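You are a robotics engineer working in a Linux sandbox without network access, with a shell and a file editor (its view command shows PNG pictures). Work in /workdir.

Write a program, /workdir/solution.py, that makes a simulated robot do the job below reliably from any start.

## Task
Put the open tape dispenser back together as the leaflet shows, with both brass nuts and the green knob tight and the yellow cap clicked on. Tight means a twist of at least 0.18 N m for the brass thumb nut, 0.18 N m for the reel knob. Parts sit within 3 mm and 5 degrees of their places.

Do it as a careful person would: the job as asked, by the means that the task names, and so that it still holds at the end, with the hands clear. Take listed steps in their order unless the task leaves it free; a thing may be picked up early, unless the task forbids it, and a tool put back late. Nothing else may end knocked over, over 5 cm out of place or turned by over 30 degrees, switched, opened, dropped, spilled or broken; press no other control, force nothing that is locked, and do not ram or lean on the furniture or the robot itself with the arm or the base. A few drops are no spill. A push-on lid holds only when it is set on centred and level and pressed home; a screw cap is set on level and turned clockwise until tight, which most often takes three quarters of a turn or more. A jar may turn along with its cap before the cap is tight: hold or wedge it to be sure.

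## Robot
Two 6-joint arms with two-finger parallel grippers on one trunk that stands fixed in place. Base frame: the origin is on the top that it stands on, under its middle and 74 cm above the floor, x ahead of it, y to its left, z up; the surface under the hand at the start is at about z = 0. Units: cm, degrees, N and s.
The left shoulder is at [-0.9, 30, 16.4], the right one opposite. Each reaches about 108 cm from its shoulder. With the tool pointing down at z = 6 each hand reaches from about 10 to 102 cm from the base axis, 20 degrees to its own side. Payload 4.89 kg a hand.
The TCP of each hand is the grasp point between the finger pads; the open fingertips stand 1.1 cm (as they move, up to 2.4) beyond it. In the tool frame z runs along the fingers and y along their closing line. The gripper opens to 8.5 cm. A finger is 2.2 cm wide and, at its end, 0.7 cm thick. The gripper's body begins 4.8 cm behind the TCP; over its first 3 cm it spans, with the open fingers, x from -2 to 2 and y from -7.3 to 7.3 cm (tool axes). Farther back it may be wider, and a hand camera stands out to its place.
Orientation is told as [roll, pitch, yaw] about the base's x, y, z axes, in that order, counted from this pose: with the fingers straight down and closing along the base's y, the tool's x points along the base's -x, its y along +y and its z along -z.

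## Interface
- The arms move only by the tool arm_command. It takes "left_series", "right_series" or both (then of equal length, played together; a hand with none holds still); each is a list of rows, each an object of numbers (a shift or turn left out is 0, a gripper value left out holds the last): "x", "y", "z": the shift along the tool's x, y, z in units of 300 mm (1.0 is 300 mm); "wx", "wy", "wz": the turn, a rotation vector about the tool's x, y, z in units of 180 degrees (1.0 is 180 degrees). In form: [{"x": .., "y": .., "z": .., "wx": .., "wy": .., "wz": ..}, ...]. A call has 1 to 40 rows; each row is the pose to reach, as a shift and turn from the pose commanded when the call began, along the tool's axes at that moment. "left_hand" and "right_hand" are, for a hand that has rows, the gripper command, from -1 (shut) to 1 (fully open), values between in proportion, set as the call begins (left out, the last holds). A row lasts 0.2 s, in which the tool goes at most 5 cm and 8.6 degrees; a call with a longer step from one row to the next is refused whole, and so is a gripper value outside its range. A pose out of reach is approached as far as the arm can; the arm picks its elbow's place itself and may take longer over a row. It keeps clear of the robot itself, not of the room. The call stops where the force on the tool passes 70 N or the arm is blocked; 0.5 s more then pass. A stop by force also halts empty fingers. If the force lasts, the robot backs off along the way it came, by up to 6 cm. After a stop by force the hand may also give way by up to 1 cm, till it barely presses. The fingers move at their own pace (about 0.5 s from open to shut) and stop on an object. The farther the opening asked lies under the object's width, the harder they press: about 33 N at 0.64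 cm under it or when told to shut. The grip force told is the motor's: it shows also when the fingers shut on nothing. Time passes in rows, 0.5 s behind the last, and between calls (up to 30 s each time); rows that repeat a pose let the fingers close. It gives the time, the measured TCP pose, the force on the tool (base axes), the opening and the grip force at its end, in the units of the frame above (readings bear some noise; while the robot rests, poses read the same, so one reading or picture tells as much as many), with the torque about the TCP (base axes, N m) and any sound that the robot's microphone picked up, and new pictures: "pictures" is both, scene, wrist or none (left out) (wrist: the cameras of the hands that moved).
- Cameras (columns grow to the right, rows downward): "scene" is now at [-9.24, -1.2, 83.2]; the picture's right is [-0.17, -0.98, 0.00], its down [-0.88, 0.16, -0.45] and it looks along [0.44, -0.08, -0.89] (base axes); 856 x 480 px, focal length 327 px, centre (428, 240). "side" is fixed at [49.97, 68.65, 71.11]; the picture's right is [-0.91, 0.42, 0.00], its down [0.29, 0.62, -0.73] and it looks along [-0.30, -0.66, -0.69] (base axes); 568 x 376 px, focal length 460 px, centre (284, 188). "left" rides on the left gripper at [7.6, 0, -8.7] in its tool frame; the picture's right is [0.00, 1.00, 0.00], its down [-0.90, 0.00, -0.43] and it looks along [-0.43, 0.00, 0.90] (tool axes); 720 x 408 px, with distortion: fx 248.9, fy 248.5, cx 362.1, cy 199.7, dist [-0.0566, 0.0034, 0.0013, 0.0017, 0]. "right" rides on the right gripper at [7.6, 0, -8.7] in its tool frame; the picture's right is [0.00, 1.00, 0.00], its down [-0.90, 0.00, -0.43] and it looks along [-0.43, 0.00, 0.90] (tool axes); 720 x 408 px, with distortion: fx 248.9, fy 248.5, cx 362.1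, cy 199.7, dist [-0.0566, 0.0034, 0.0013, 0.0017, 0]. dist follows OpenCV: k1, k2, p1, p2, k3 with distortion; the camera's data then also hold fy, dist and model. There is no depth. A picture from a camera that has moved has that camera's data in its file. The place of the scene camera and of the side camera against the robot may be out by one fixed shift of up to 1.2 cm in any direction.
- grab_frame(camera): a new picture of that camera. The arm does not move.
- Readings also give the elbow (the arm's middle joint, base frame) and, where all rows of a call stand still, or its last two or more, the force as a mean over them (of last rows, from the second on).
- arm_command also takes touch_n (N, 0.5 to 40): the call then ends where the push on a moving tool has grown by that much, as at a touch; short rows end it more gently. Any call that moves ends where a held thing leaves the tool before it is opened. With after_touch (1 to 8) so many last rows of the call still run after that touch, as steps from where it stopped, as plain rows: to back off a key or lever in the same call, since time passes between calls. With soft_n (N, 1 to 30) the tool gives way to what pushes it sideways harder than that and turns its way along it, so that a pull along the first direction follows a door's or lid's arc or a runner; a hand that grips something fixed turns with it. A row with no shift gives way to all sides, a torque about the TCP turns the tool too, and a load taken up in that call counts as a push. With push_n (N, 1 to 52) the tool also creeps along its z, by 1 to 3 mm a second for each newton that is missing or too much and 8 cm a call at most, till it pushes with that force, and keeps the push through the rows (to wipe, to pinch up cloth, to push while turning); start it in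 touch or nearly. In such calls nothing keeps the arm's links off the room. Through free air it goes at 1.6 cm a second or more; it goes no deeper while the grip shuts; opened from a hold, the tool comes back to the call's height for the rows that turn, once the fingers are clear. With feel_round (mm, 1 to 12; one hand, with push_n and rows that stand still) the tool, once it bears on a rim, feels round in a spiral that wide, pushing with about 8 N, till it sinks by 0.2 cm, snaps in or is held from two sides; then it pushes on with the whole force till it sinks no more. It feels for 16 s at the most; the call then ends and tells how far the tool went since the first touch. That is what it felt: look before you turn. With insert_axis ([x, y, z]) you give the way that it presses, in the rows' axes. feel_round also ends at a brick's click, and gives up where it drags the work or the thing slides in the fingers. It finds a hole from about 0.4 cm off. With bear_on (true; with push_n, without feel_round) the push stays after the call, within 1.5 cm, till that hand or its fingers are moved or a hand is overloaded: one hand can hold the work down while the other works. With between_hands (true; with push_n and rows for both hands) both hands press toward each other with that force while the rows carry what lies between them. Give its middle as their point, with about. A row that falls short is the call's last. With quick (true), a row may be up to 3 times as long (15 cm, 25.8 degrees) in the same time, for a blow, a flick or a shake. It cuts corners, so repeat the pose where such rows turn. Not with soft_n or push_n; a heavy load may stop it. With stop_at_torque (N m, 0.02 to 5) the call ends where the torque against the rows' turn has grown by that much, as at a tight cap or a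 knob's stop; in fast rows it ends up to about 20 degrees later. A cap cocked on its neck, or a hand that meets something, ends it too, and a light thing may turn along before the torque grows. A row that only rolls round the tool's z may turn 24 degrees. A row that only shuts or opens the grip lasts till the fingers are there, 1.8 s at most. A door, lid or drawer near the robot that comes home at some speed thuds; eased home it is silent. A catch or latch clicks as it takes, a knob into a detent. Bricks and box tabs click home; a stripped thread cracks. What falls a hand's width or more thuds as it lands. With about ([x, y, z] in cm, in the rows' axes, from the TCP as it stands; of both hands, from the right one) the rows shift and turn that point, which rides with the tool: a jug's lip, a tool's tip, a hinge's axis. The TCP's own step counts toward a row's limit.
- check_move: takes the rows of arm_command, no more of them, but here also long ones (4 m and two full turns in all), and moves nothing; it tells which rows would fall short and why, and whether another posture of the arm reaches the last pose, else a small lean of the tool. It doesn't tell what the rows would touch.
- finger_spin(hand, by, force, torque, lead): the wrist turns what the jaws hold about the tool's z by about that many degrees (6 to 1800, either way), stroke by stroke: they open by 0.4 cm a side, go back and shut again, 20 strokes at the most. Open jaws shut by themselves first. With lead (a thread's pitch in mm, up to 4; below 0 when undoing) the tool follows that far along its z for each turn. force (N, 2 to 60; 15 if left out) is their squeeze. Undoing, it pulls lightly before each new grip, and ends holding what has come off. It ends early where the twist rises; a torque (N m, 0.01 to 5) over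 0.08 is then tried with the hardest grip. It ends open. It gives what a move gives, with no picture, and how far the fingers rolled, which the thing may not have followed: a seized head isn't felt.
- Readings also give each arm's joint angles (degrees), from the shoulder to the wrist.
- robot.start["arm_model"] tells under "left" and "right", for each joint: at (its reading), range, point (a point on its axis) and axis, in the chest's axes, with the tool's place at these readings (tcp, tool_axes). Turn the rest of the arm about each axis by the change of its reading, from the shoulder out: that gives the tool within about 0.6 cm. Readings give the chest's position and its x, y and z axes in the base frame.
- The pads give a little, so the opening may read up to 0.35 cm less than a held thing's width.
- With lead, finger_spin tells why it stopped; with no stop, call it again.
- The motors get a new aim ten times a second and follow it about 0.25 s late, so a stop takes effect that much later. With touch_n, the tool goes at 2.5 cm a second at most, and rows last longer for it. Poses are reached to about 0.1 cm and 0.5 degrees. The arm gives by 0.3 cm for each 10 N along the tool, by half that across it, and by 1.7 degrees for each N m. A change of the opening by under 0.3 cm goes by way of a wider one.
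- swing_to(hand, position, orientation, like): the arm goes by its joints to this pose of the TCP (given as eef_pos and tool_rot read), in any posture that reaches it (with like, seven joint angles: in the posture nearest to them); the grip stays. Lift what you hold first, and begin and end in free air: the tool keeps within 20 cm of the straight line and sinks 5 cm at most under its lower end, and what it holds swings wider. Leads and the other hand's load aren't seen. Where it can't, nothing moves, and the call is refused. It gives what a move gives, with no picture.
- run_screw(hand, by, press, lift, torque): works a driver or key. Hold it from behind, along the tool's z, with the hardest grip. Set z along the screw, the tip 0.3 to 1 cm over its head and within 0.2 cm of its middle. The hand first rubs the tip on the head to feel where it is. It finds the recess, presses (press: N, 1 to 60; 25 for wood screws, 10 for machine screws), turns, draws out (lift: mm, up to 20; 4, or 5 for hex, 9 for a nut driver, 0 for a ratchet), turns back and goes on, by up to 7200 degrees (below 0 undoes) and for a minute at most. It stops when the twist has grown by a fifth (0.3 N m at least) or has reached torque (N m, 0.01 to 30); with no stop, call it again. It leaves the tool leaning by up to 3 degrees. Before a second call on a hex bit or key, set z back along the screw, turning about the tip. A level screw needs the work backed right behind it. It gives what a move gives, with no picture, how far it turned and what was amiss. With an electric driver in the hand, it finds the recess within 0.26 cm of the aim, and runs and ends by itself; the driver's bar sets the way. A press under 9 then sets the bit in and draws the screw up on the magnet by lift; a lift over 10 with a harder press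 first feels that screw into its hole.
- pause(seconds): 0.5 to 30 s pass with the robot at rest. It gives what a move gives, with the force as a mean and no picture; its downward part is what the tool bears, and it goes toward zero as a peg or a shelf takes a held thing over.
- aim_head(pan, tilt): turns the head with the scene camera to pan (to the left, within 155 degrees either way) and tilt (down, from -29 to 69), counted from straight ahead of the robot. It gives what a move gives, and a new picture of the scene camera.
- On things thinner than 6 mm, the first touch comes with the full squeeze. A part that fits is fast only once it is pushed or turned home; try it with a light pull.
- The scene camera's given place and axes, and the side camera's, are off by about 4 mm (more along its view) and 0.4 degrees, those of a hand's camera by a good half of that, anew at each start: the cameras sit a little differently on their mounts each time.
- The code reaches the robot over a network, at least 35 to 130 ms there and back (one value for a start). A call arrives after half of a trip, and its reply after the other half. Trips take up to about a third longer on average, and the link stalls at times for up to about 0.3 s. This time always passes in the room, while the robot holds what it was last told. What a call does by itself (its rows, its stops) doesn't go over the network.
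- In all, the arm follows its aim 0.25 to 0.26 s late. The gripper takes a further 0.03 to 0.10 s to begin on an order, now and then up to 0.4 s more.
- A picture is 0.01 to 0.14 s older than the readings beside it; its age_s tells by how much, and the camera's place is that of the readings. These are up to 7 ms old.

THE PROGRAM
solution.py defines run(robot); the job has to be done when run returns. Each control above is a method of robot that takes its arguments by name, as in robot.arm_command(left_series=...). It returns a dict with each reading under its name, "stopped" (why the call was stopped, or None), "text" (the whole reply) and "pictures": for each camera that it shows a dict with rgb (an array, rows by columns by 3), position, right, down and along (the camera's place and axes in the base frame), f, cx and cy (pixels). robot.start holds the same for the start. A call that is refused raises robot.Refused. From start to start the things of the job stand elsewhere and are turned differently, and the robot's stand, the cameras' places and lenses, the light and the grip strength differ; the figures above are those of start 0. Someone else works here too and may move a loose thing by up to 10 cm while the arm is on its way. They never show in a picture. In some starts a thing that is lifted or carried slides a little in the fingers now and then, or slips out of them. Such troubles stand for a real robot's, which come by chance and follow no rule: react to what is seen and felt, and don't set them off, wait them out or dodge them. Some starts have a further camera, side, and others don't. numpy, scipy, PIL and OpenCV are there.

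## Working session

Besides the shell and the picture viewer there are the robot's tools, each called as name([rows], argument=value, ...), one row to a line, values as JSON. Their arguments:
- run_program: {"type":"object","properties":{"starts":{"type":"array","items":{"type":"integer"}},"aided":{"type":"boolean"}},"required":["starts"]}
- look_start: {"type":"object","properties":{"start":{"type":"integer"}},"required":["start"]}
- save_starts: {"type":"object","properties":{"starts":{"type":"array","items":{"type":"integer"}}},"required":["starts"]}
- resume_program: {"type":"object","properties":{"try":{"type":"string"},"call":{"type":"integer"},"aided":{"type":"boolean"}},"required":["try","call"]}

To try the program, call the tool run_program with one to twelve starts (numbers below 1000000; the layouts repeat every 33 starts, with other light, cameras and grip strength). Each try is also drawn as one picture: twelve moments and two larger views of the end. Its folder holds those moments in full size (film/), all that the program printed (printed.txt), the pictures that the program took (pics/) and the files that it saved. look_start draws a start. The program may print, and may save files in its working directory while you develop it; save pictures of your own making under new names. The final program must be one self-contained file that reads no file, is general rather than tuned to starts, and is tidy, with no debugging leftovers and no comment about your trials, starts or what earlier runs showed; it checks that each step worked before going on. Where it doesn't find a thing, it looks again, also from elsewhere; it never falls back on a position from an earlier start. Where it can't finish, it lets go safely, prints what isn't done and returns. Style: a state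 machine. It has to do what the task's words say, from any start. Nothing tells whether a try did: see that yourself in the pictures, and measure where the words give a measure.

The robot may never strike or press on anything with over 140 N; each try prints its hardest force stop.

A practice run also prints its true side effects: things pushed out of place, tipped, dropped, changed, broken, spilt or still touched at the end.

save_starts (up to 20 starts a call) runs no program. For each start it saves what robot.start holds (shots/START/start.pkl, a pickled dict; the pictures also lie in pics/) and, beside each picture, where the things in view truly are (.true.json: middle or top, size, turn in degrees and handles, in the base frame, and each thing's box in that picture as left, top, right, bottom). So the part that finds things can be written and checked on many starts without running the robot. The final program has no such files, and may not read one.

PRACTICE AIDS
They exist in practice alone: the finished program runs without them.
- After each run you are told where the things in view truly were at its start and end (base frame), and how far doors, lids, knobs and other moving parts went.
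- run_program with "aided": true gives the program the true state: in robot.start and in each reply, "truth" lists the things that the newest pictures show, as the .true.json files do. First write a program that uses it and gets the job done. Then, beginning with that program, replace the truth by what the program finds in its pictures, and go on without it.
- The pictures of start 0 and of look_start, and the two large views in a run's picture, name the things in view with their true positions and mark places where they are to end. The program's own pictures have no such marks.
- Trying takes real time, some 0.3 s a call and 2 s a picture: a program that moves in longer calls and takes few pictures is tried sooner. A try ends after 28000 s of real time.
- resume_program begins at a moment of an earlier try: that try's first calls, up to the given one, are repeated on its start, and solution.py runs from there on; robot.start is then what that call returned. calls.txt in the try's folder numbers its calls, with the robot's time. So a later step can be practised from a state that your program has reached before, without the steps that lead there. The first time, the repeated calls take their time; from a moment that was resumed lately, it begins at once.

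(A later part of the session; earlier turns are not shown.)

View /workdir/pics/m0.png

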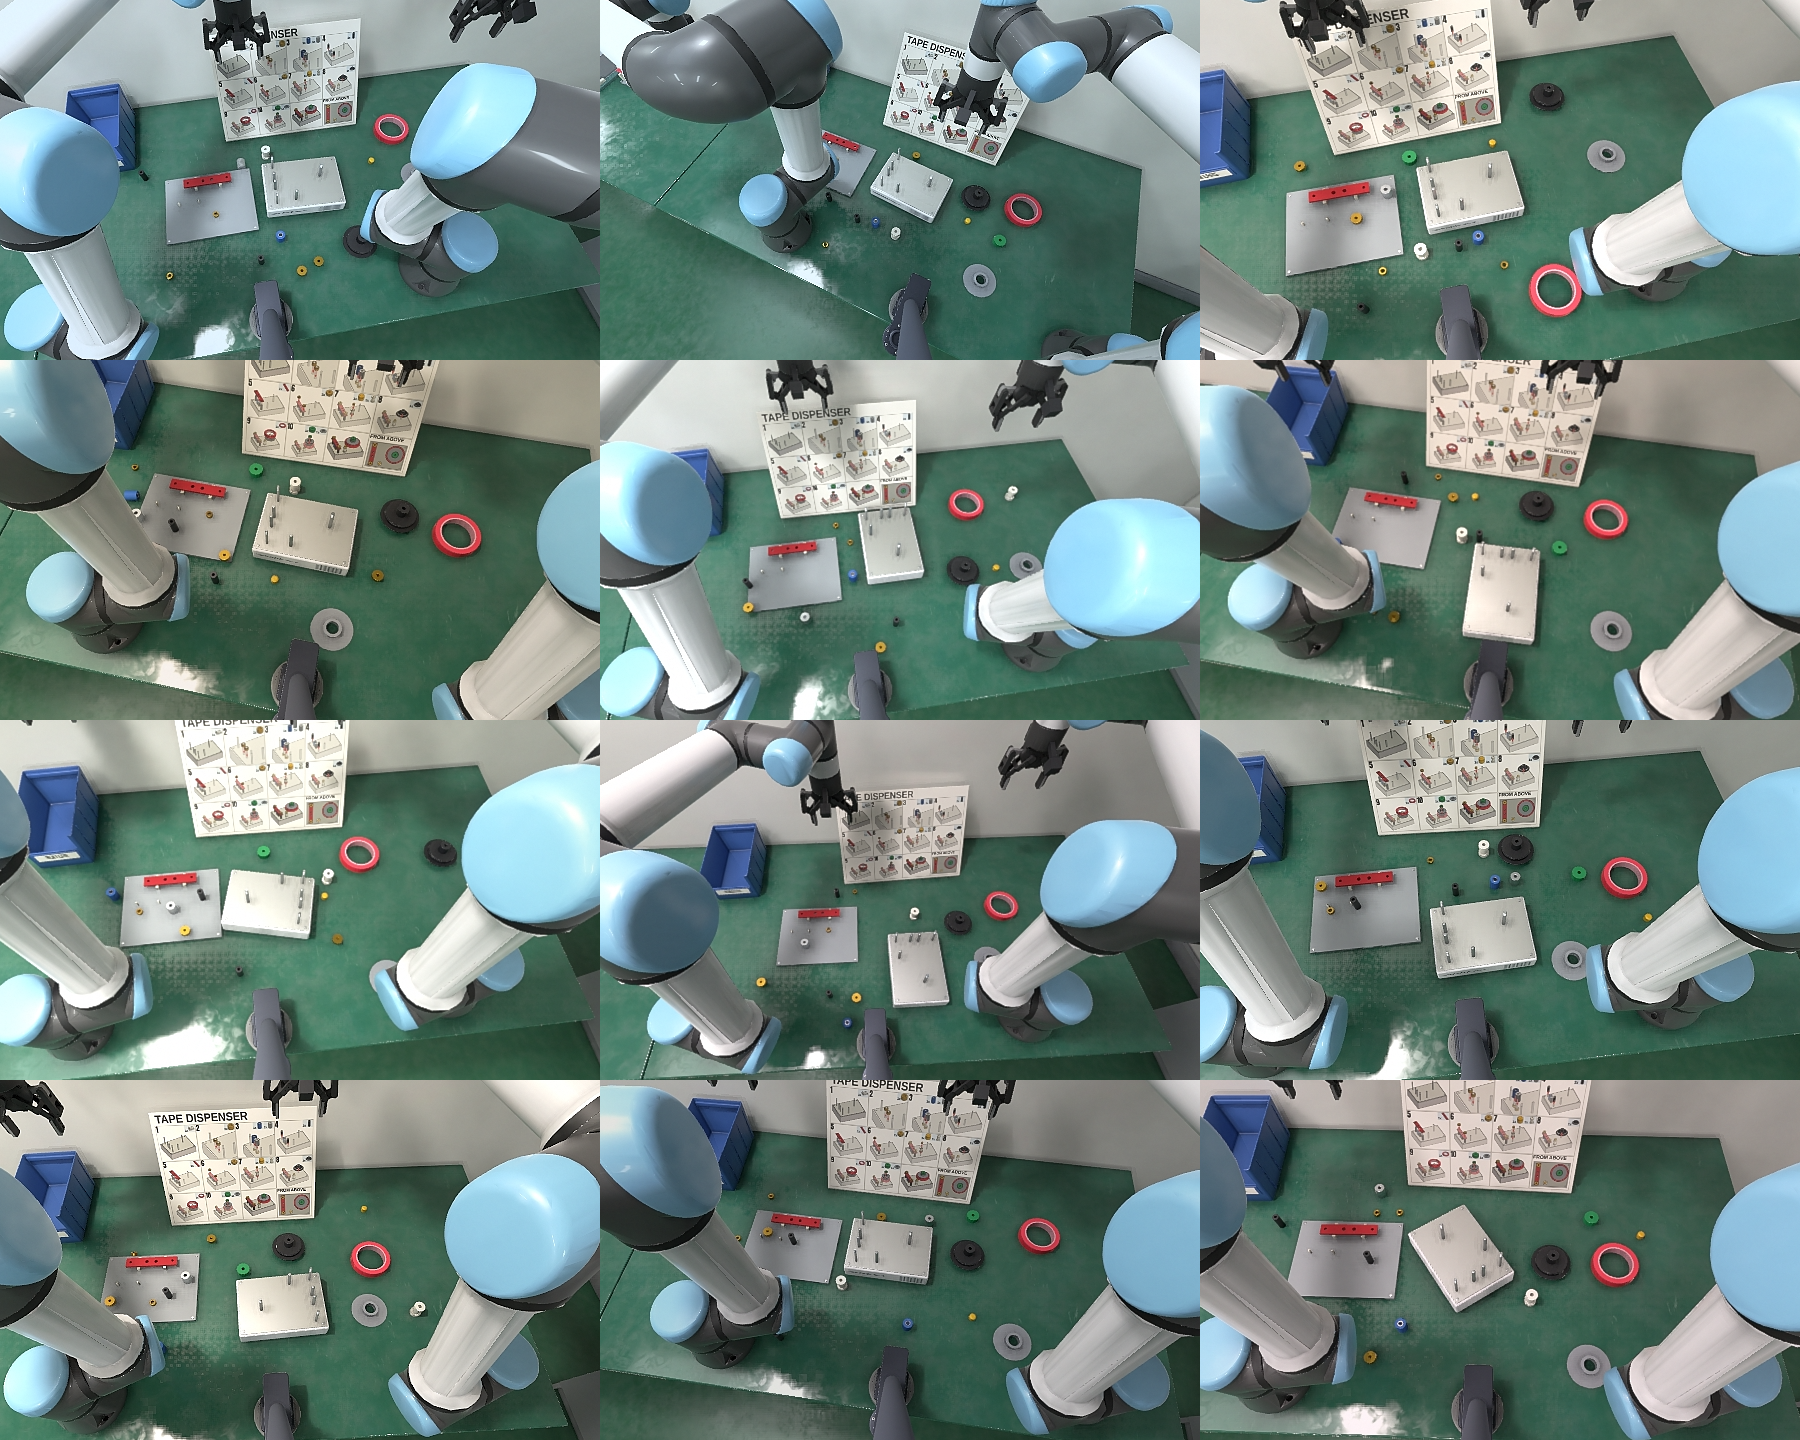

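```bash
cd /workdir; cat > truthlib.py <<'E'
import json,glob
def things(s):
    T={}
    for f in glob.glob(f'/workdir/shots/{s}/pics/*.true.json'):
        for t in json.load(open(f))['things']:
            T[(t['name'],tuple(t['centre']))]=t
    return [T[k] for k in sorted(T)]
E
python3 - <<'E'
from truthlib import *
import numpy as np, collections
by=collections.defaultdict(list)
for s in range(33):
    T=things(s)
    for t in T: by[t['name']].append((s,t))
    c=[t for t in T if 'case' in t['name']][0]
    b=[t for t in T if 'bar' in t['name']]
    print(s,len([t for t in T if 'leaf' not in t['name']]),'case',c['centre'][:2],c['yaw'],'bar',[(x['centre'],x['yaw']) for x in b],[(t['name'],t['centre'],t['yaw'],t['tilt']) for t in T if t['tilt']!=0], [(t['centre'],t['yaw']) for t in T if 'leaf' in t['name']])
for n,L in by.items():
    P=np.array([t['centre'] for s,t in L])
    print(n,len(L),P.min(0),P.max(0),set(tuple(t['size']) for s,t in L),collections.Counter((t['tilt'],t['centre'][2]) for s,t in L))
E
```

```text
0 16 case [34.0, -14.5] -93.0 bar [([40.7, 12.0, 2.3], 0.0)] [('ribbed feed roller', [45.3, 1.8, 1.2], 90.0, 90)] []
1 16 case [34.4, 13.0] -94.0 bar [([40.7, 42.0, 2.3], 0.0)] [] []
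2 16 case [30.0, -7.1] -89.0 bar [([35.7, 22.0, 2.3], 0.0)] [] []
3 16 case [33.6, 4.1] -91.0 bar [([40.7, 32.0, 2.3], 0.0)] [('rubber pinch roller', [36.1, 47.5, 1.2], 10.0, 90)] []
4 16 case [38.1, -10.7] -180.0 bar [([40.7, 17.0, 2.3], 0.0)] [] []
5 15 case [20.5, 0.0] -178.0 bar [([40.7, 32.0, 2.3], 0.0)] [] [([64.2, 5.0, 13.3], -90.0)]
6 15 case [30.8, -3.1] 77.0 bar [([40.7, 22.0, 2.3], 0.0)] [] [([64.4, -5.8, 13.3], -91.0)]
7 15 case [20.2, -12.9] -180.0 bar [([40.7, 17.0, 2.3], 0.0)] [] [([64.3, -11.7, 13.3], -87.0)]
8 15 case [22.7, -4.3] -88.0 bar [([40.7, 22.0, 2.3], 0.0)] [] [([63.2, -2.5, 13.3], -93.0)]
9 16 case [25.8, -2.3] 93.0 bar [([40.7, 32.0, 2.3], 0.0)] [('brass bush', [44.5, 37.8, 0.8], -27.0, 41)] []
10 16 case [34.8, 5.0] -90.0 bar [([40.7, 32.0, 2.3], 0.0)] [] []
11 16 case [34.0, 5.0] 34.0 bar [([40.5, 32.0, 2.3], 1.0)] [] []
12 16 case [34.8, -15.0] -90.0 bar [([40.7, 12.0, 2.3], 0.0)] [] []
13 16 case [20.9, -2.2] 82.0 bar [([40.7, 22.0, 2.3], 0.0)] [] []
14 15 case [23.7, 0.2] -4.0 bar [([35.7, 27.0, 2.3], 0.0)] [] [([58.6, 0.2, 13.3], -91.0)]
15 16 case [38.2, -8.0] -98.0 bar [([40.7, 22.0, 2.3], 0.0)] [] []
16 16 case [34.8, 5.0] -90.0 bar [([40.7, 32.0, 2.3], 0.0)] [] []
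17 16 case [30.0, 14.8] 177.0 bar [([40.7, 42.0, 2.3], 0.0)] [('pillar sleeve', [21.7, 44.6, 0.7], 91.0, 90), ('pillar sleeve', [30.8, 26.9, 0.7], 4.0, 90)] []
18 16 case [32.8, -1.5] 82.0 bar [([40.7, 27.0, 2.3], 0.0)] [('pillar sleeve', [28.8, 41.5, 0.7], -176.0, 90)] []
19 15 case [23.4, 1.1] -88.0 bar [([30.7, 32.0, 2.3], 0.0)] [] [([54.2, 5.0, 13.3], -90.0)]
20 15 case [35.8, -11.3] 152.0 bar [([40.7, 17.0, 2.3], 0.0)] [] [([62.0, -5.8, 13.3], -86.0)]
21 16 case [41.1, -2.8] 178.0 bar [([40.7, 22.0, 2.3], 0.0)] [('pillar sleeve', [38.5, 37.0, 0.7], -167.0, 90)] []
22 15 case [38.9, 4.3] -91.0 bar [([40.7, 32.0, 2.3], 0.0)] [] [([64.2, 5.0, 13.3], -90.0)]
23 16 case [35.1, -13.3] -92.0 bar [([40.7, 12.0, 2.3], 0.0)] [] []
24 16 case [40.2, -4.1] 151.0 bar [([40.7, 22.0, 2.3], 0.0)] [] []
25 16 case [34.8, -10.0] -90.0 bar [([40.7, 17.2, 2.3], 0.0)] [] []
26 16 case [32.3, -5.3] -176.0 bar [([40.7, 22.0, 2.3], 0.0)] [('brass bush', [39.5, 8.9, 0.8], 15.0, 43)] []
27 15 case [41.4, -4.2] -81.0 bar [([40.7, 22.0, 2.3], 0.0)] [] [([64.9, -9.2, 13.3], -89.0)]
28 15 case [39.4, -3.9] 174.0 bar [([40.7, 22.0, 2.3], 0.0)] [] [([64.6, -0.2, 13.3], -91.0)]
29 16 case [25.6, 5.8] -89.0 bar [([30.7, 32.0, 2.3], 0.0)] [] []
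30 16 case [35.9, -3.6] -85.0 bar [([40.7, 22.0, 2.3], 0.0)] [('brass bush', [44.4, 17.4, 0.9], -52.0, 43)] []
31 16 case [25.2, -6.3] -88.0 bar [([30.7, 22.0, 2.3], 0.0)] [] []
32 16 case [35.2, 15.1] -92.0 bar [([40.7, 42.0, 2.3], 0.0)] [] []
brass bush 60 [  6.5 -11.3   0.5] [51.2 59.7  1.3] {(1.6, 1.6, 0.9)} Counter({(0, 0.5): 31, (0, 1.3): 26, (41, 0.8): 1, (43, 0.8): 1, (43, 0.9): 1})
brass thumb nut 65 [  6.  -19.    0.8] [58.5 59.3  1.6] {(2.6, 2.6, 1.5)} Counter({(0, 0.8): 48, (0, 1.6): 17})
bridge bar 33 [30.7 12.   2.3] [40.7 42.   2.3] {(2.6, 13.6, 0.6)} Counter({(0, 2.3): 33})
guide spool 33 [ 12.6 -52.    2. ] [52.6 20.6  2. ] {(2.6, 2.6, 3.9)} Counter({(0, 2.0): 33})
open dispenser case 33 [ 20.2 -15.    5.6] [41.4 15.1  5.6] {(21.6, 15.4, 11.1)} Counter({(0, 5.6): 33})
pillar sleeve 66 [ 7.  -8.8  0.7] [50.2 49.5  2.8] {(1.6, 1.6, 4.0)} Counter({(0, 2.0): 50, (0, 2.8): 12, (90, 0.7): 4})
reel flange 33 [  3.6 -57.    0.8] [53.8 -5.3  0.8] {(9.2, 9.2, 1.5)} Counter({(0, 0.8): 33})
reel hub 33 [  7.7 -55.8   2.3] [54.1  1.5  2.3] {(9.2, 9.2, 4.6)} Counter({(0, 2.3): 33})
reel knob 33 [  7.  -51.5   0.8] [52.7 19.5  0.8] {(3.5, 3.5, 1.6)} Counter({(0, 0.8): 33})
ribbed feed roller 33 [ 10.4 -14.1   1.2] [52.5 54.2  2.3] {(2.4, 2.4, 3.0)} Counter({(0, 1.5): 24, (0, 2.3): 8, (90, 1.2): 1})
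rubber pinch roller 33 [ 1.3 -9.2  1.2] [49.7 47.5  2.3] {(2.4, 2.4, 3.0)} Counter({(0, 1.5): 26, (0, 2.3): 6, (90, 1.2): 1})
shaft cap 30 [ 13.1 -44.9   0.7] [57.2 19.4  0.7] {(1.6, 1.6, 1.4)} Counter({(0, 0.7): 30})
small tape roll 33 [  4.9 -53.    1. ] [ 56.4 -17.4   1. ] {(10.6, 10.6, 2.0)} Counter({(0, 1.0): 33})
dispenser leaflet 10 [ 54.2 -11.7  13.3] [64.9  5.  13.3] {(42.0, 19.3, 26.5)} Counter({(0, 13.3): 10})
```

View /workdir/pics/m1.png

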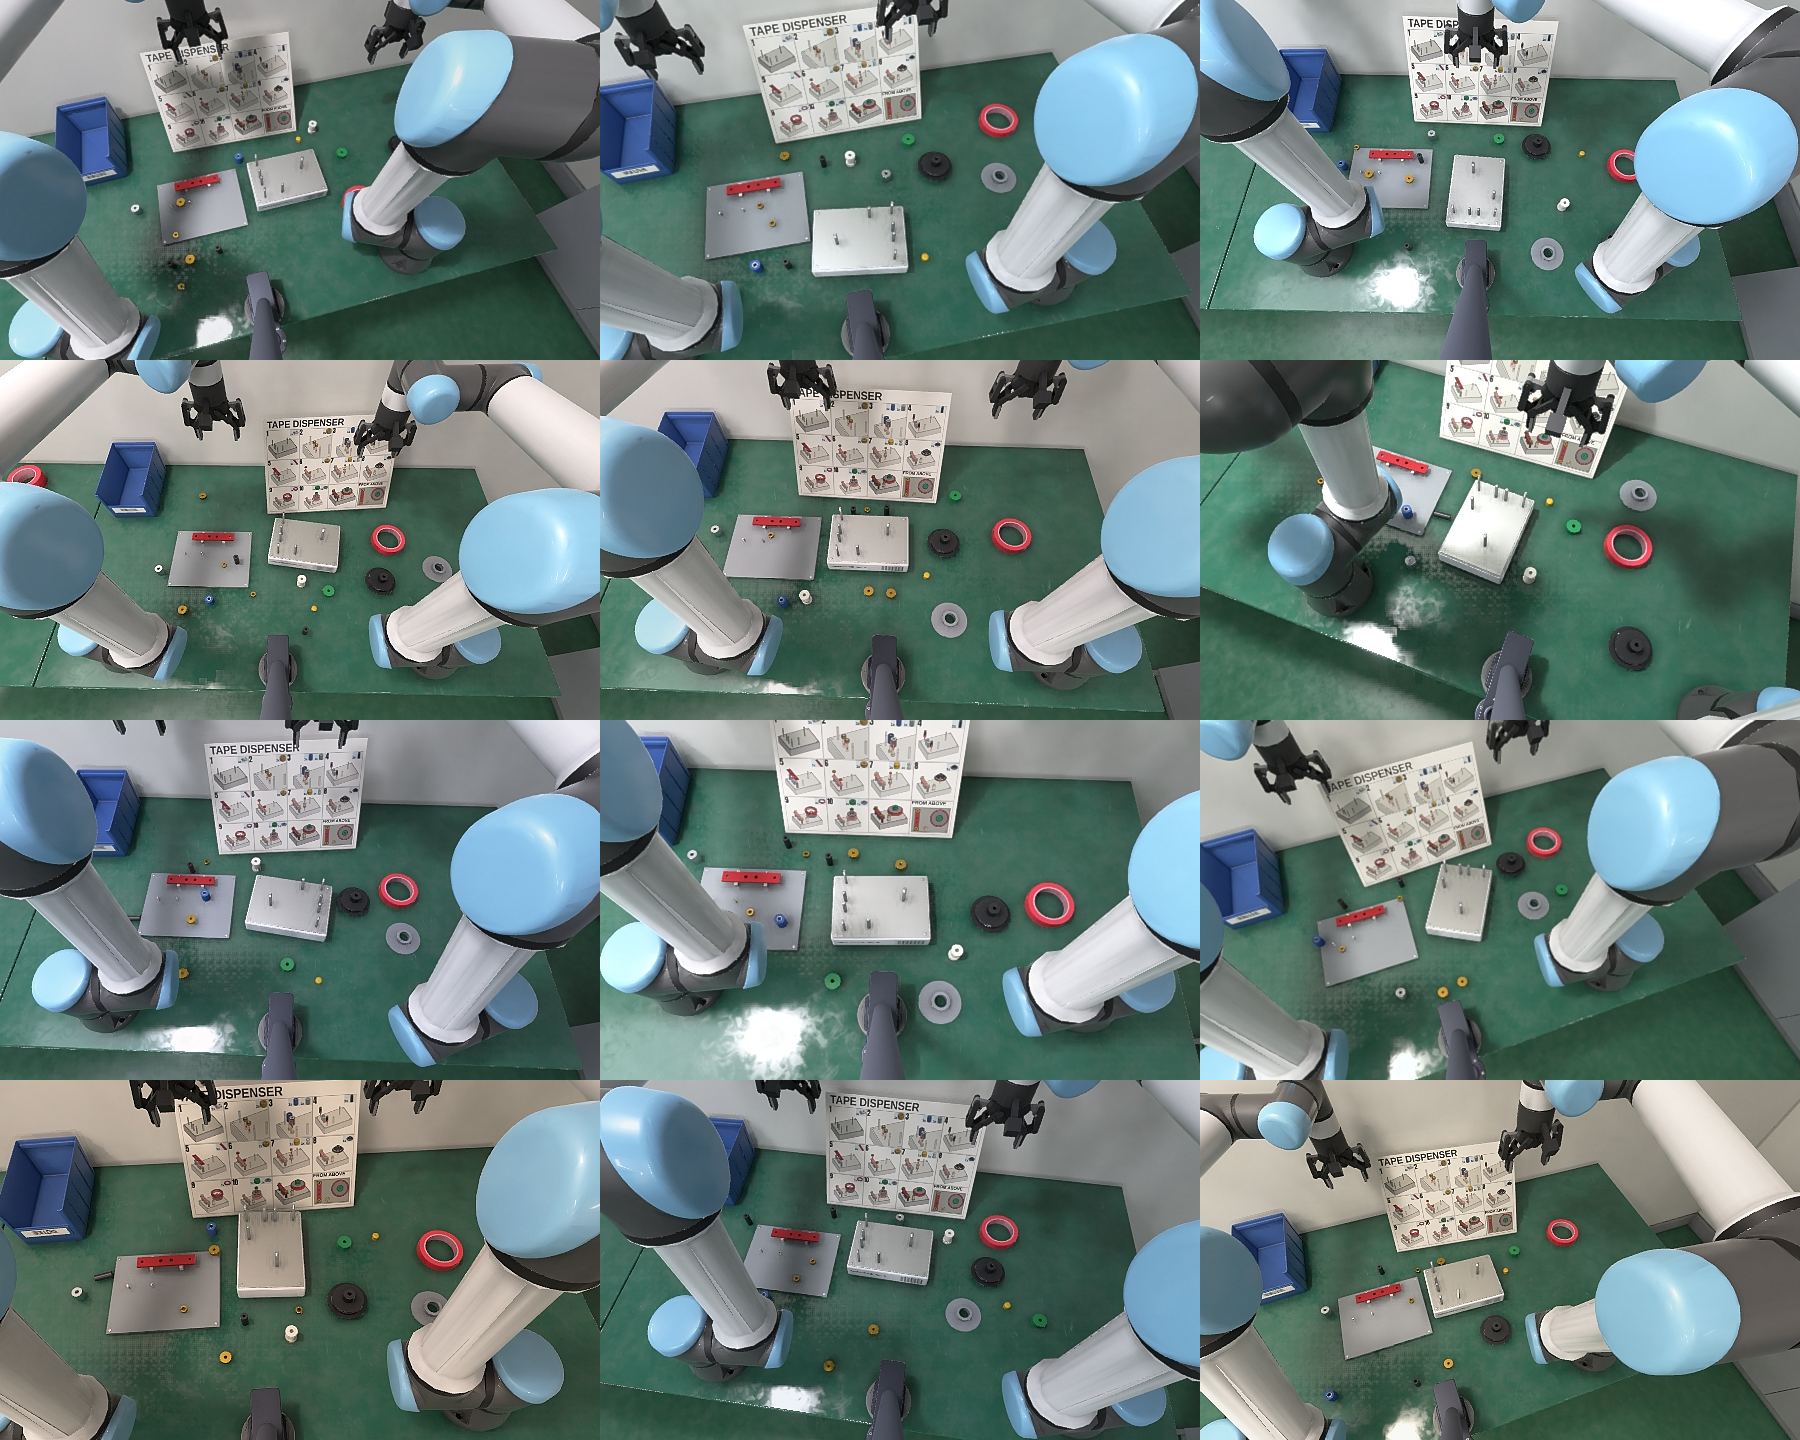

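View /workdir/pics/m2.png

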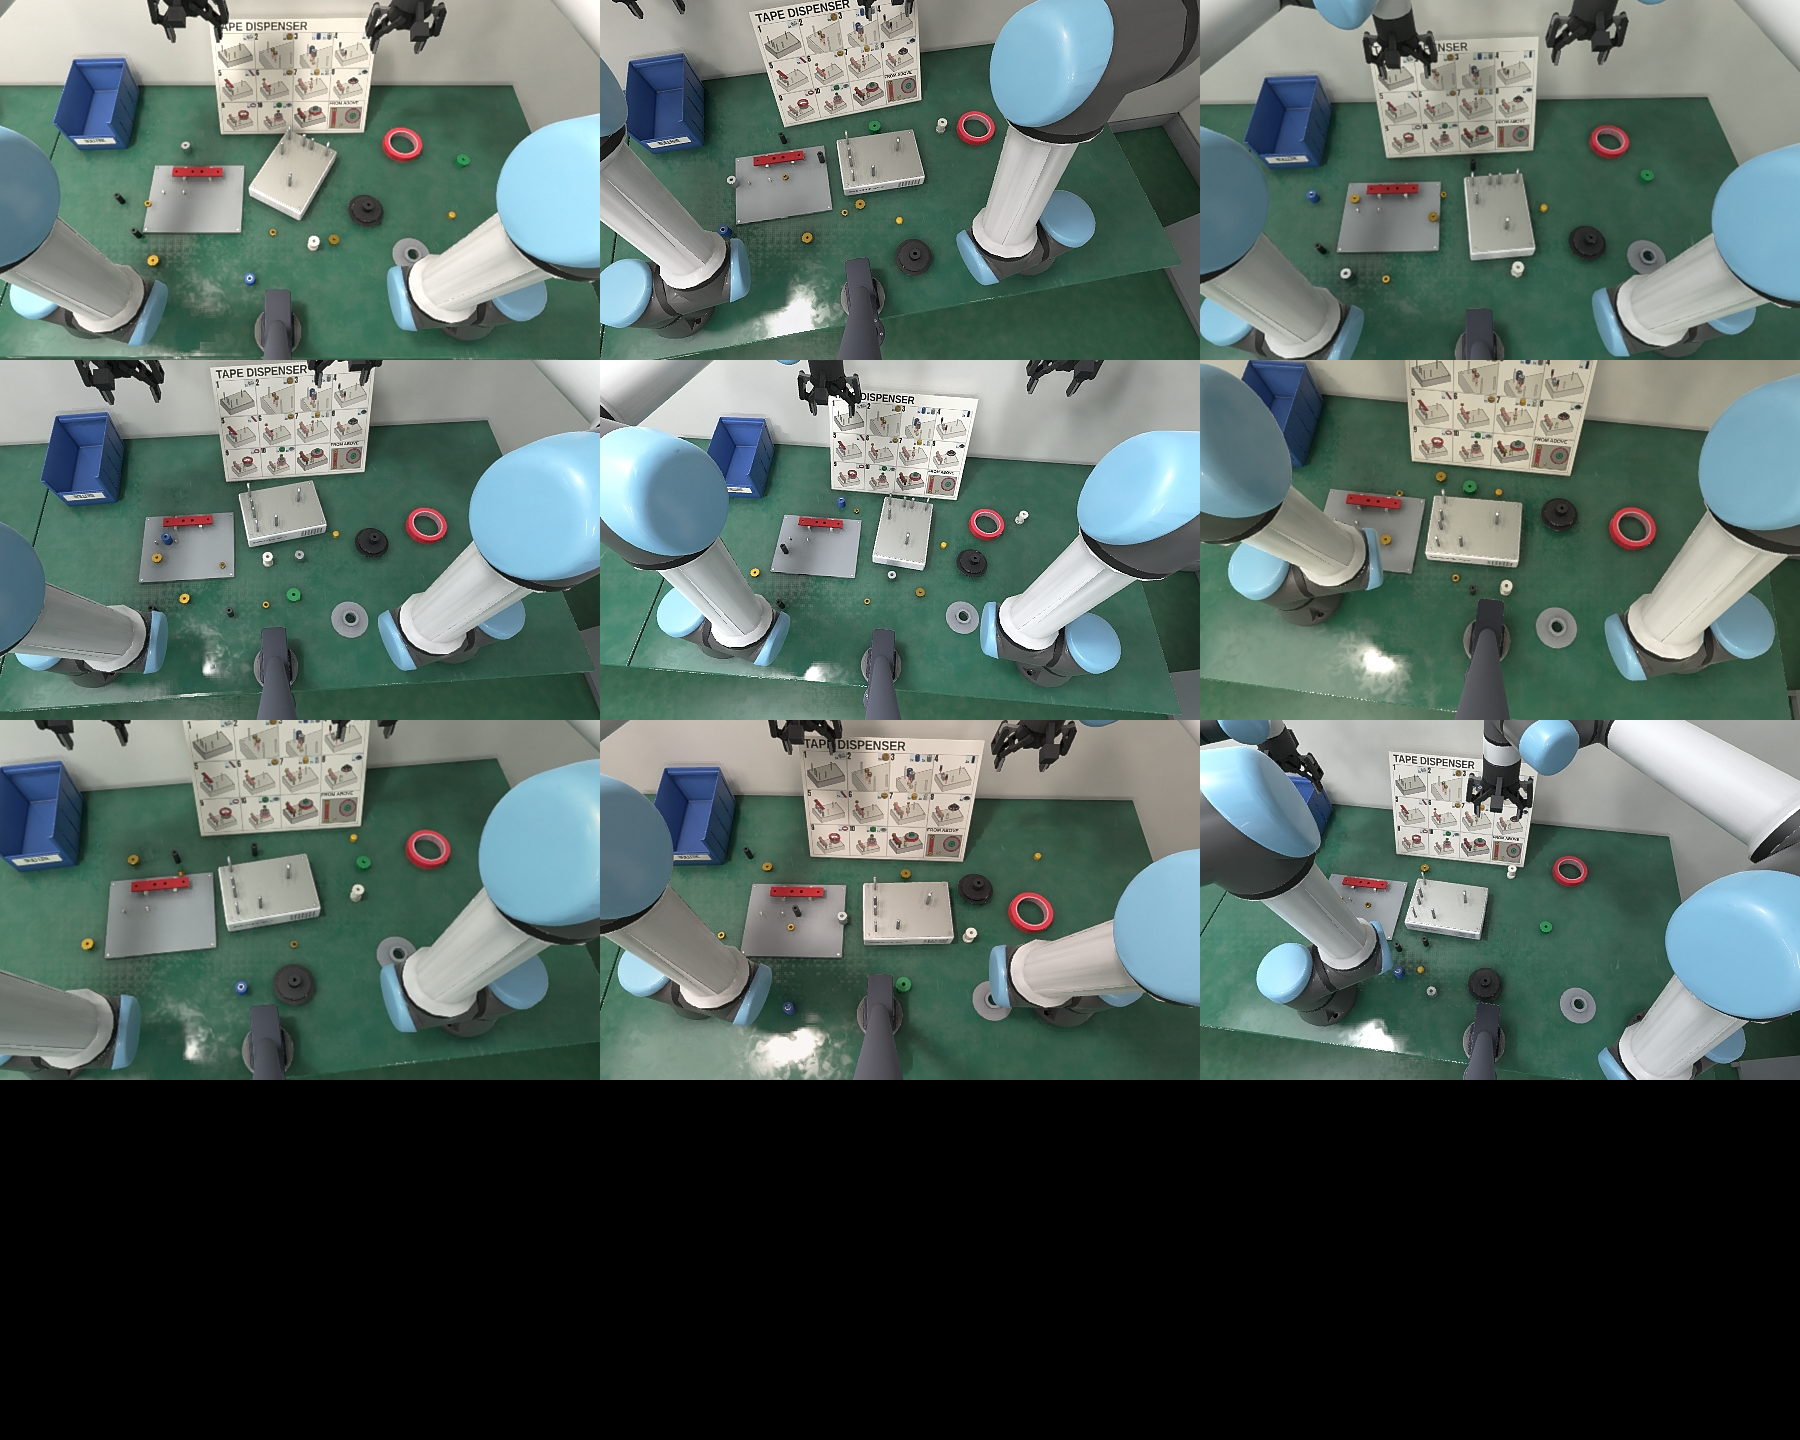

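```bash
mkdir -p /workdir/dev; cd /workdir/dev; cat > base.py <<'E'
import numpy as np, cv2, pickle, json, time
from PIL import Image
from scipy.spatial.transform import Rotation as Rot
R0=np.diag([-1.,1,-1])
def rpy2R(r): return Rot.from_euler('xyz',r,degrees=True).as_matrix()@R0
def R2rpy(R): return Rot.from_matrix(R@R0).as_euler('xyz',degrees=True)
class Bot:
    def __init__(s,robot):
        s.r=robot; s.last=robot.start; s.n=0; s.log=[]
    def pose(s,h): return np.array(s.last[h+'_eef_pos'],float),rpy2R(s.last[h+'_tool_rot'])
    def rows(s,h,p,R,step=4.5,ang=8.0,nmin=1):
        p0,Ra=s.pose(h)
        d=Ra.T@(np.array(p,float)-p0); w=Rot.from_matrix(Ra.T@R).as_rotvec()*180/np.pi
        n=int(max(nmin,np.ceil(np.linalg.norm(d)/step),np.ceil(np.linalg.norm(w)/ang)))
        return [dict(x=d[0]*k/n/30,y=d[1]*k/n/30,z=d[2]*k/n/30,wx=w[0]*k/n/180,wy=w[1]*k/n/180,wz=w[2]*k/n/180) for k in range(1,n+1)]
    def go(s,h,p,R,grip=None,pic=None,step=4.5,**kw):
        rows=s.rows(h,p,R,step)
        a={h+'_series':rows[:40]}
        if grip is not None: a[h+'_hand']=grip
        if pic: a['pictures']=pic
        s.last=s.r.arm_command(**a,**kw)
        if len(rows)>40 and not s.last['stopped']: return s.go(h,p,R,grip,pic,step,**kw)
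        q,Q=s.pose(h)
        print(h,'go',np.round(p,2),'->',q,s.last[h+'_tool_rot'],'F',s.last[h+'_force'],'w',s.last[h+'_gripper_width'],'j',s.last[h+'_joint angles'],s.last['stopped'],'t',s.last['time'])
        return s.last
    def snap(s,h,name):
        r=s.r.grab_frame(camera=h)
        p=r['pictures'][h]
        pickle.dump({k:v for k,v in r.items() if k!='pictures'}|{'pic':p,'state':{k:v for k,v in s.last.items() if k!='pictures'}},open(name+'.pkl','wb'))
        Image.fromarray(p['rgb']).save(name+'.png')
        return r
CAM=np.array([7.6,0,-8.7])
E
cat > t1.py <<'E'
def run(robot):
    b=Bot(robot)
    print(robot.start['truth'])
    R=rpy2R([0,-28,0])
    n=np.array([-0.81,0,0.59]); up=np.array([0.59,0,0.81]); c=np.array([64.2,-15,13.3])
    b.go('left',[40,-2,30],R)
    for i,v in enumerate([-8,0,9]):
        for j,u in enumerate([14,5,-5,-14][::1 if i%2==0 else -1]):
            cam=c+up*(v+2)+np.array([0,u,0])+n*17
            b.go('left',cam-R@CAM,R)
            r=b.snap('left',f'leaf_{i}_{u}')
    print(r['text'])
E
cat base.py t1.py > ../solution.py
```

```text
(no output)
```

run_program(starts=[0], aided=true)

```text
start 0: the program ran to its end; ended at 23 s after 25 calls; force stops 0; side effects: none; picture: runs/003_start0/film.png
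truly, at the start (base frame, cm): open dispenser case middle [34.0, -14.5, 5.6], turned -93.0 degrees; brass bush middle [30.1, 10.6, 1.3], turned -6.0 degrees; pillar sleeve middle [45.8, 30.3, 2.0], turned 55.0 degrees; brass bush middle [15.2, 23.9, 0.5], turned -153.0 degrees; pillar sleeve middle [14.9, 0.2, 2.0], turned 136.0 degrees; ribbed feed roller middle [45.3, 1.8, 1.2], turned 90.0 degrees; rubber pinch roller middle [20.5, -5.8, 1.5], turned -11.0 degrees; bridge bar middle [40.7, 12.0, 2.3], turned 0.0 degrees; guide spool middle [47.5, -6.1, 2.0], turned -128.0 degrees; reel hub middle [15.6, -26.4, 2.3], turned -110.0 degrees; small tape roll middle [50.3, -46.7, 1.0], turned 9.0 degrees; reel flange middle [33.0, -49.1, 0.8], turned -124.0 degrees; brass thumb nut middle [10.5, -9.6, 0.8], turned -176.0 degrees; brass thumb nut middle [12.2, -14.4, 0.8], turned -52.0 degrees; shaft cap middle [40.1, -37.2, 0.7], turned 19.0 degrees; reel knob middle [22.0, -42.9, 0.8], turned -119.0 degrees
truly, at the end (base frame, cm): open dispenser case middle [34.0, -14.5, 5.6], turned -93.0 degrees; brass bush middle [30.1, 10.6, 1.3], turned -6.0 degrees; pillar sleeve middle [45.8, 30.3, 2.0], turned 55.0 degrees; brass bush middle [15.2, 23.9, 0.5], turned -153.0 degrees; pillar sleeve middle [14.9, 0.2, 2.0], turned 136.0 degrees; ribbed feed roller middle [45.3, 1.8, 1.2], turned 90.0 degrees; rubber pinch roller middle [20.5, -5.8, 1.5], turned -11.0 degrees; bridge bar middle [40.7, 12.0, 2.3], turned 0.0 degrees; guide spool middle [47.5, -6.1, 2.0], turned -128.0 degrees; reel hub middle [15.6, -26.4, 2.3], turned -110.0 degrees; small tape roll middle [50.3, -46.7, 1.0], turned 9.0 degrees; reel flange middle [33.0, -49.1, 0.8], turned -124.0 degrees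; brass thumb nut middle [10.5, -9.6, 0.8], turned -176.0 degrees; brass thumb nut middle [12.2, -14.4, 0.8], turned -52.0 degrees; shaft cap middle [40.1, -37.2, 0.7], turned 19.0 degrees; reel knob middle [22.0, -42.9, 0.8], turned -119.0 degrees
, 'yaw': -176.0, 'tilt': 0, 'foot_top_z': [0.0, 1.5]}, {'name': 'brass thumb nut', 'centre': [12.2, -14.4, 0.8], 'size': [2.6, 2.6, 1.5], 'yaw': -52.0, 'tilt': 0, 'foot_top_z': [0.0, 1.5]}, {'name': 'shaft cap', 'centre': [40.1, -37.2, 0.7], 'size': [1.6, 1.6, 1.4], 'yaw': 19.0, 'tilt': 0, 'foot_top_z': [0.0, 1.5]}, {'name': 'reel knob', 'centre': [22.0, -42.9, 0.8], 'size': [3.5, 3.5, 1.6], 'yaw': -119.0, 'tilt': 0, 'foot_top_z': [0.0, 1.6]}]
left go [40 -2 30] -> [40.04 -2.13 29.81] [0.1, -28.0, -0.1] F [0.5, -0.9, 0.5] w 8.52 j [47.2, 1.1, 0.0, 105.3, 126.2, 110.2, 43.6] None t 2.2
left go [57.68 -1.   14.36] -> [57.45 -0.97 14.88] [0.1, -28.0, -0.1] F [-0.8, -0.4, 0.2] w 8.52 j [33.8, 23.0, 0.0, 103.5, 150.3, 105.2, 30.6] None t 4.8
left go [ 57.68 -10.    14.36] -> [ 57.75 -10.01  14.09] [-0.1, -28.1, 0.2] F [-0.5, -0.2, -0.2] w 8.52 j [40.5, 31.3, 0.0, 91.1, 144.5, 107.8, 37.2] None t 6.4
left go [ 57.68 -20.    14.36] -> [ 57.7  -20.12  14.3 ] [0.0, -28.1, 0.2] F [-0.4, 0.2, -0.7] w 8.52 j [46.6, 40.9, 0.0, 73.7, 134.7, 110.1, 43.3] None t 7.9
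left go [ 57.68 -29.    14.36] -> [ 57.74 -28.85  14.66] [0.0, -27.8, -0.4] F [-0.8, -0.4, -0.6] w 8.52 j [50.8, 51.1, 0.0, 54.0, 123.7, 111.0, 46.9] None t 9.4
left go [ 62.4  -29.    20.84] -> [ 62.57 -28.78  20.64] [-0.1, -27.7, 0.1] F [-1.0, -1.6, 0.3] w 8.52 j [48.2, 54.1, 0.0, 39.7, 113.0, 110.2, 44.8] None t 10.7
left go [ 62.4  -20.    20.84] -> [ 62.23 -20.    21.07] [-0.4, -28.5, 0.1] F [1.0, -0.2, -0.8] w 8.52 j [44.0, 41.0, 0.0, 63.5, 126.0, 109.1, 40.4] None t 12.0
left go [ 62.4  -10.    20.84] -> [ 62.18 -10.04  20.82] [0.2, -27.9, 0.2] F [0.3, 0.0, 0.8] w 8.52 j [38.1, 30.9, 0.0, 80.7, 134.1, 107.1, 34.9] None t 13.5
left go [62.4  -1.   20.84] -> [62.48 -1.05 20.82] [0.2, -28.0, -0.3] F [0.7, 0.2, 0.0] w 8.52 j [31.2, 23.2, 0.0, 93.2, 140.8, 104.1, 27.9] None t 15.0
left go [67.71 -1.   28.13] -> [67.78 -1.03 27.91] [-0.1, -27.9, -0.1] F [-0.2, -0.3, -0.1] w 8.52 j [28.8, 24.9, 0.0, 79.7, 129.6, 102.9, 25.8] None t 17.1
left go [ 67.71 -10.    28.13] -> [67.85 -9.85 28.22] [0.4, -28.0, 0.2] F [-0.6, 0.1, -0.2] w 8.52 j [35.2, 33.4, 0.0, 65.8, 122.3, 106.0, 32.1] None t 19.2
left go [ 67.71 -20.    28.13] -> [ 67.71 -20.23  28.13] [-0.3, -27.8, 0.0] F [0.0, -0.6, 0.1] w 8.52 j [41.3, 45.6, 0.0, 44.8, 112.3, 107.7, 37.8] None t 21.4
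left go [ 67.71 -29.    28.13] -> [ 67.6  -28.72  27.79] [-0.2, -28.2, 0.0] F [-0.2, -0.1, 0.1] w 8.52 j [45.7, 66.6, 0.0, 5.1, 92.4, 109.6, 42.1] None t 23.1
taken
```

```bash
cd /workdir; ls -R runs/003_start0 | head -80; cat runs/003_start0/calls.txt | head -20; python3 - <<'E'
from PIL import Image
import glob
for i in range(3):
    W=Image.new('RGB',(1440*1,816*1))
    for j,u in enumerate([14,5,-5,-14]):
        f=glob.glob(f'runs/003_start0/**/leaf_{i}_{u}.png',recursive=True)[0]
        W.paste(Image.open(f).rotate(180),((j%2)*720,(j//2)*408))
    W.save(f'pics/leaf{i}.png')
E
```

```text
runs/003_start0:
calls.txt
film
film.png
leaf_0_-14.pkl
leaf_0_-14.png
leaf_0_-5.pkl
leaf_0_-5.png
leaf_0_14.pkl
leaf_0_14.png
leaf_0_5.pkl
leaf_0_5.png
leaf_1_-14.pkl
leaf_1_-14.png
leaf_1_-5.pkl
leaf_1_-5.png
leaf_1_14.pkl
leaf_1_14.png
leaf_1_5.pkl
leaf_1_5.png
leaf_2_-14.pkl
leaf_2_-14.png
leaf_2_-5.pkl
leaf_2_-5.png
leaf_2_14.pkl
leaf_2_14.png
leaf_2_5.pkl
leaf_2_5.png
pics
printed.txt
solution.py

runs/003_start0/film:
00_0s.png
01_0s.png
02_6s.png
03_6s.png
04_12s.png
05_12s.png
06_17s.png
07_17s.png
08_23s.png
09_23s.png
10_23s.png
11_23s.png

runs/003_start0/pics:
000_left.json
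000_left.png
000_right.json
000_right.png
000_scene.json
000_scene.png
000_side.json
000_side.png
003_left.json
003_left.png
006_left.json
006_left.png
008_left.json
008_left.png
010_left.json
010_left.png
012_left.json
012_left.png
015_left.json
015_left.png
017_left.json
017_left.png
019_left.json
019_left.png
022_left.json
022_left.png
024_left.json
024_left.png
026_left.json
026_left.png
029_left.json
029_left.png
1 2.2 s arm_command
2 4.8 s arm_command
3 4.9 s grab_frame
4 6.4 s arm_command
5 6.5 s grab_frame
6 7.9 s arm_command
7 8.0 s grab_frame
8 9.4 s arm_command
9 9.5 s grab_frame
10 10.7 s arm_command
11 10.8 s grab_frame
12 12.0 s arm_command
13 12.1 s grab_frame
14 13.5 s arm_command
15 13.6 s grab_frame
16 15.0 s arm_command
17 15.1 s grab_frame
18 17.1 s arm_command
19 17.2 s grab_frame
20 19.2 s arm_command
```

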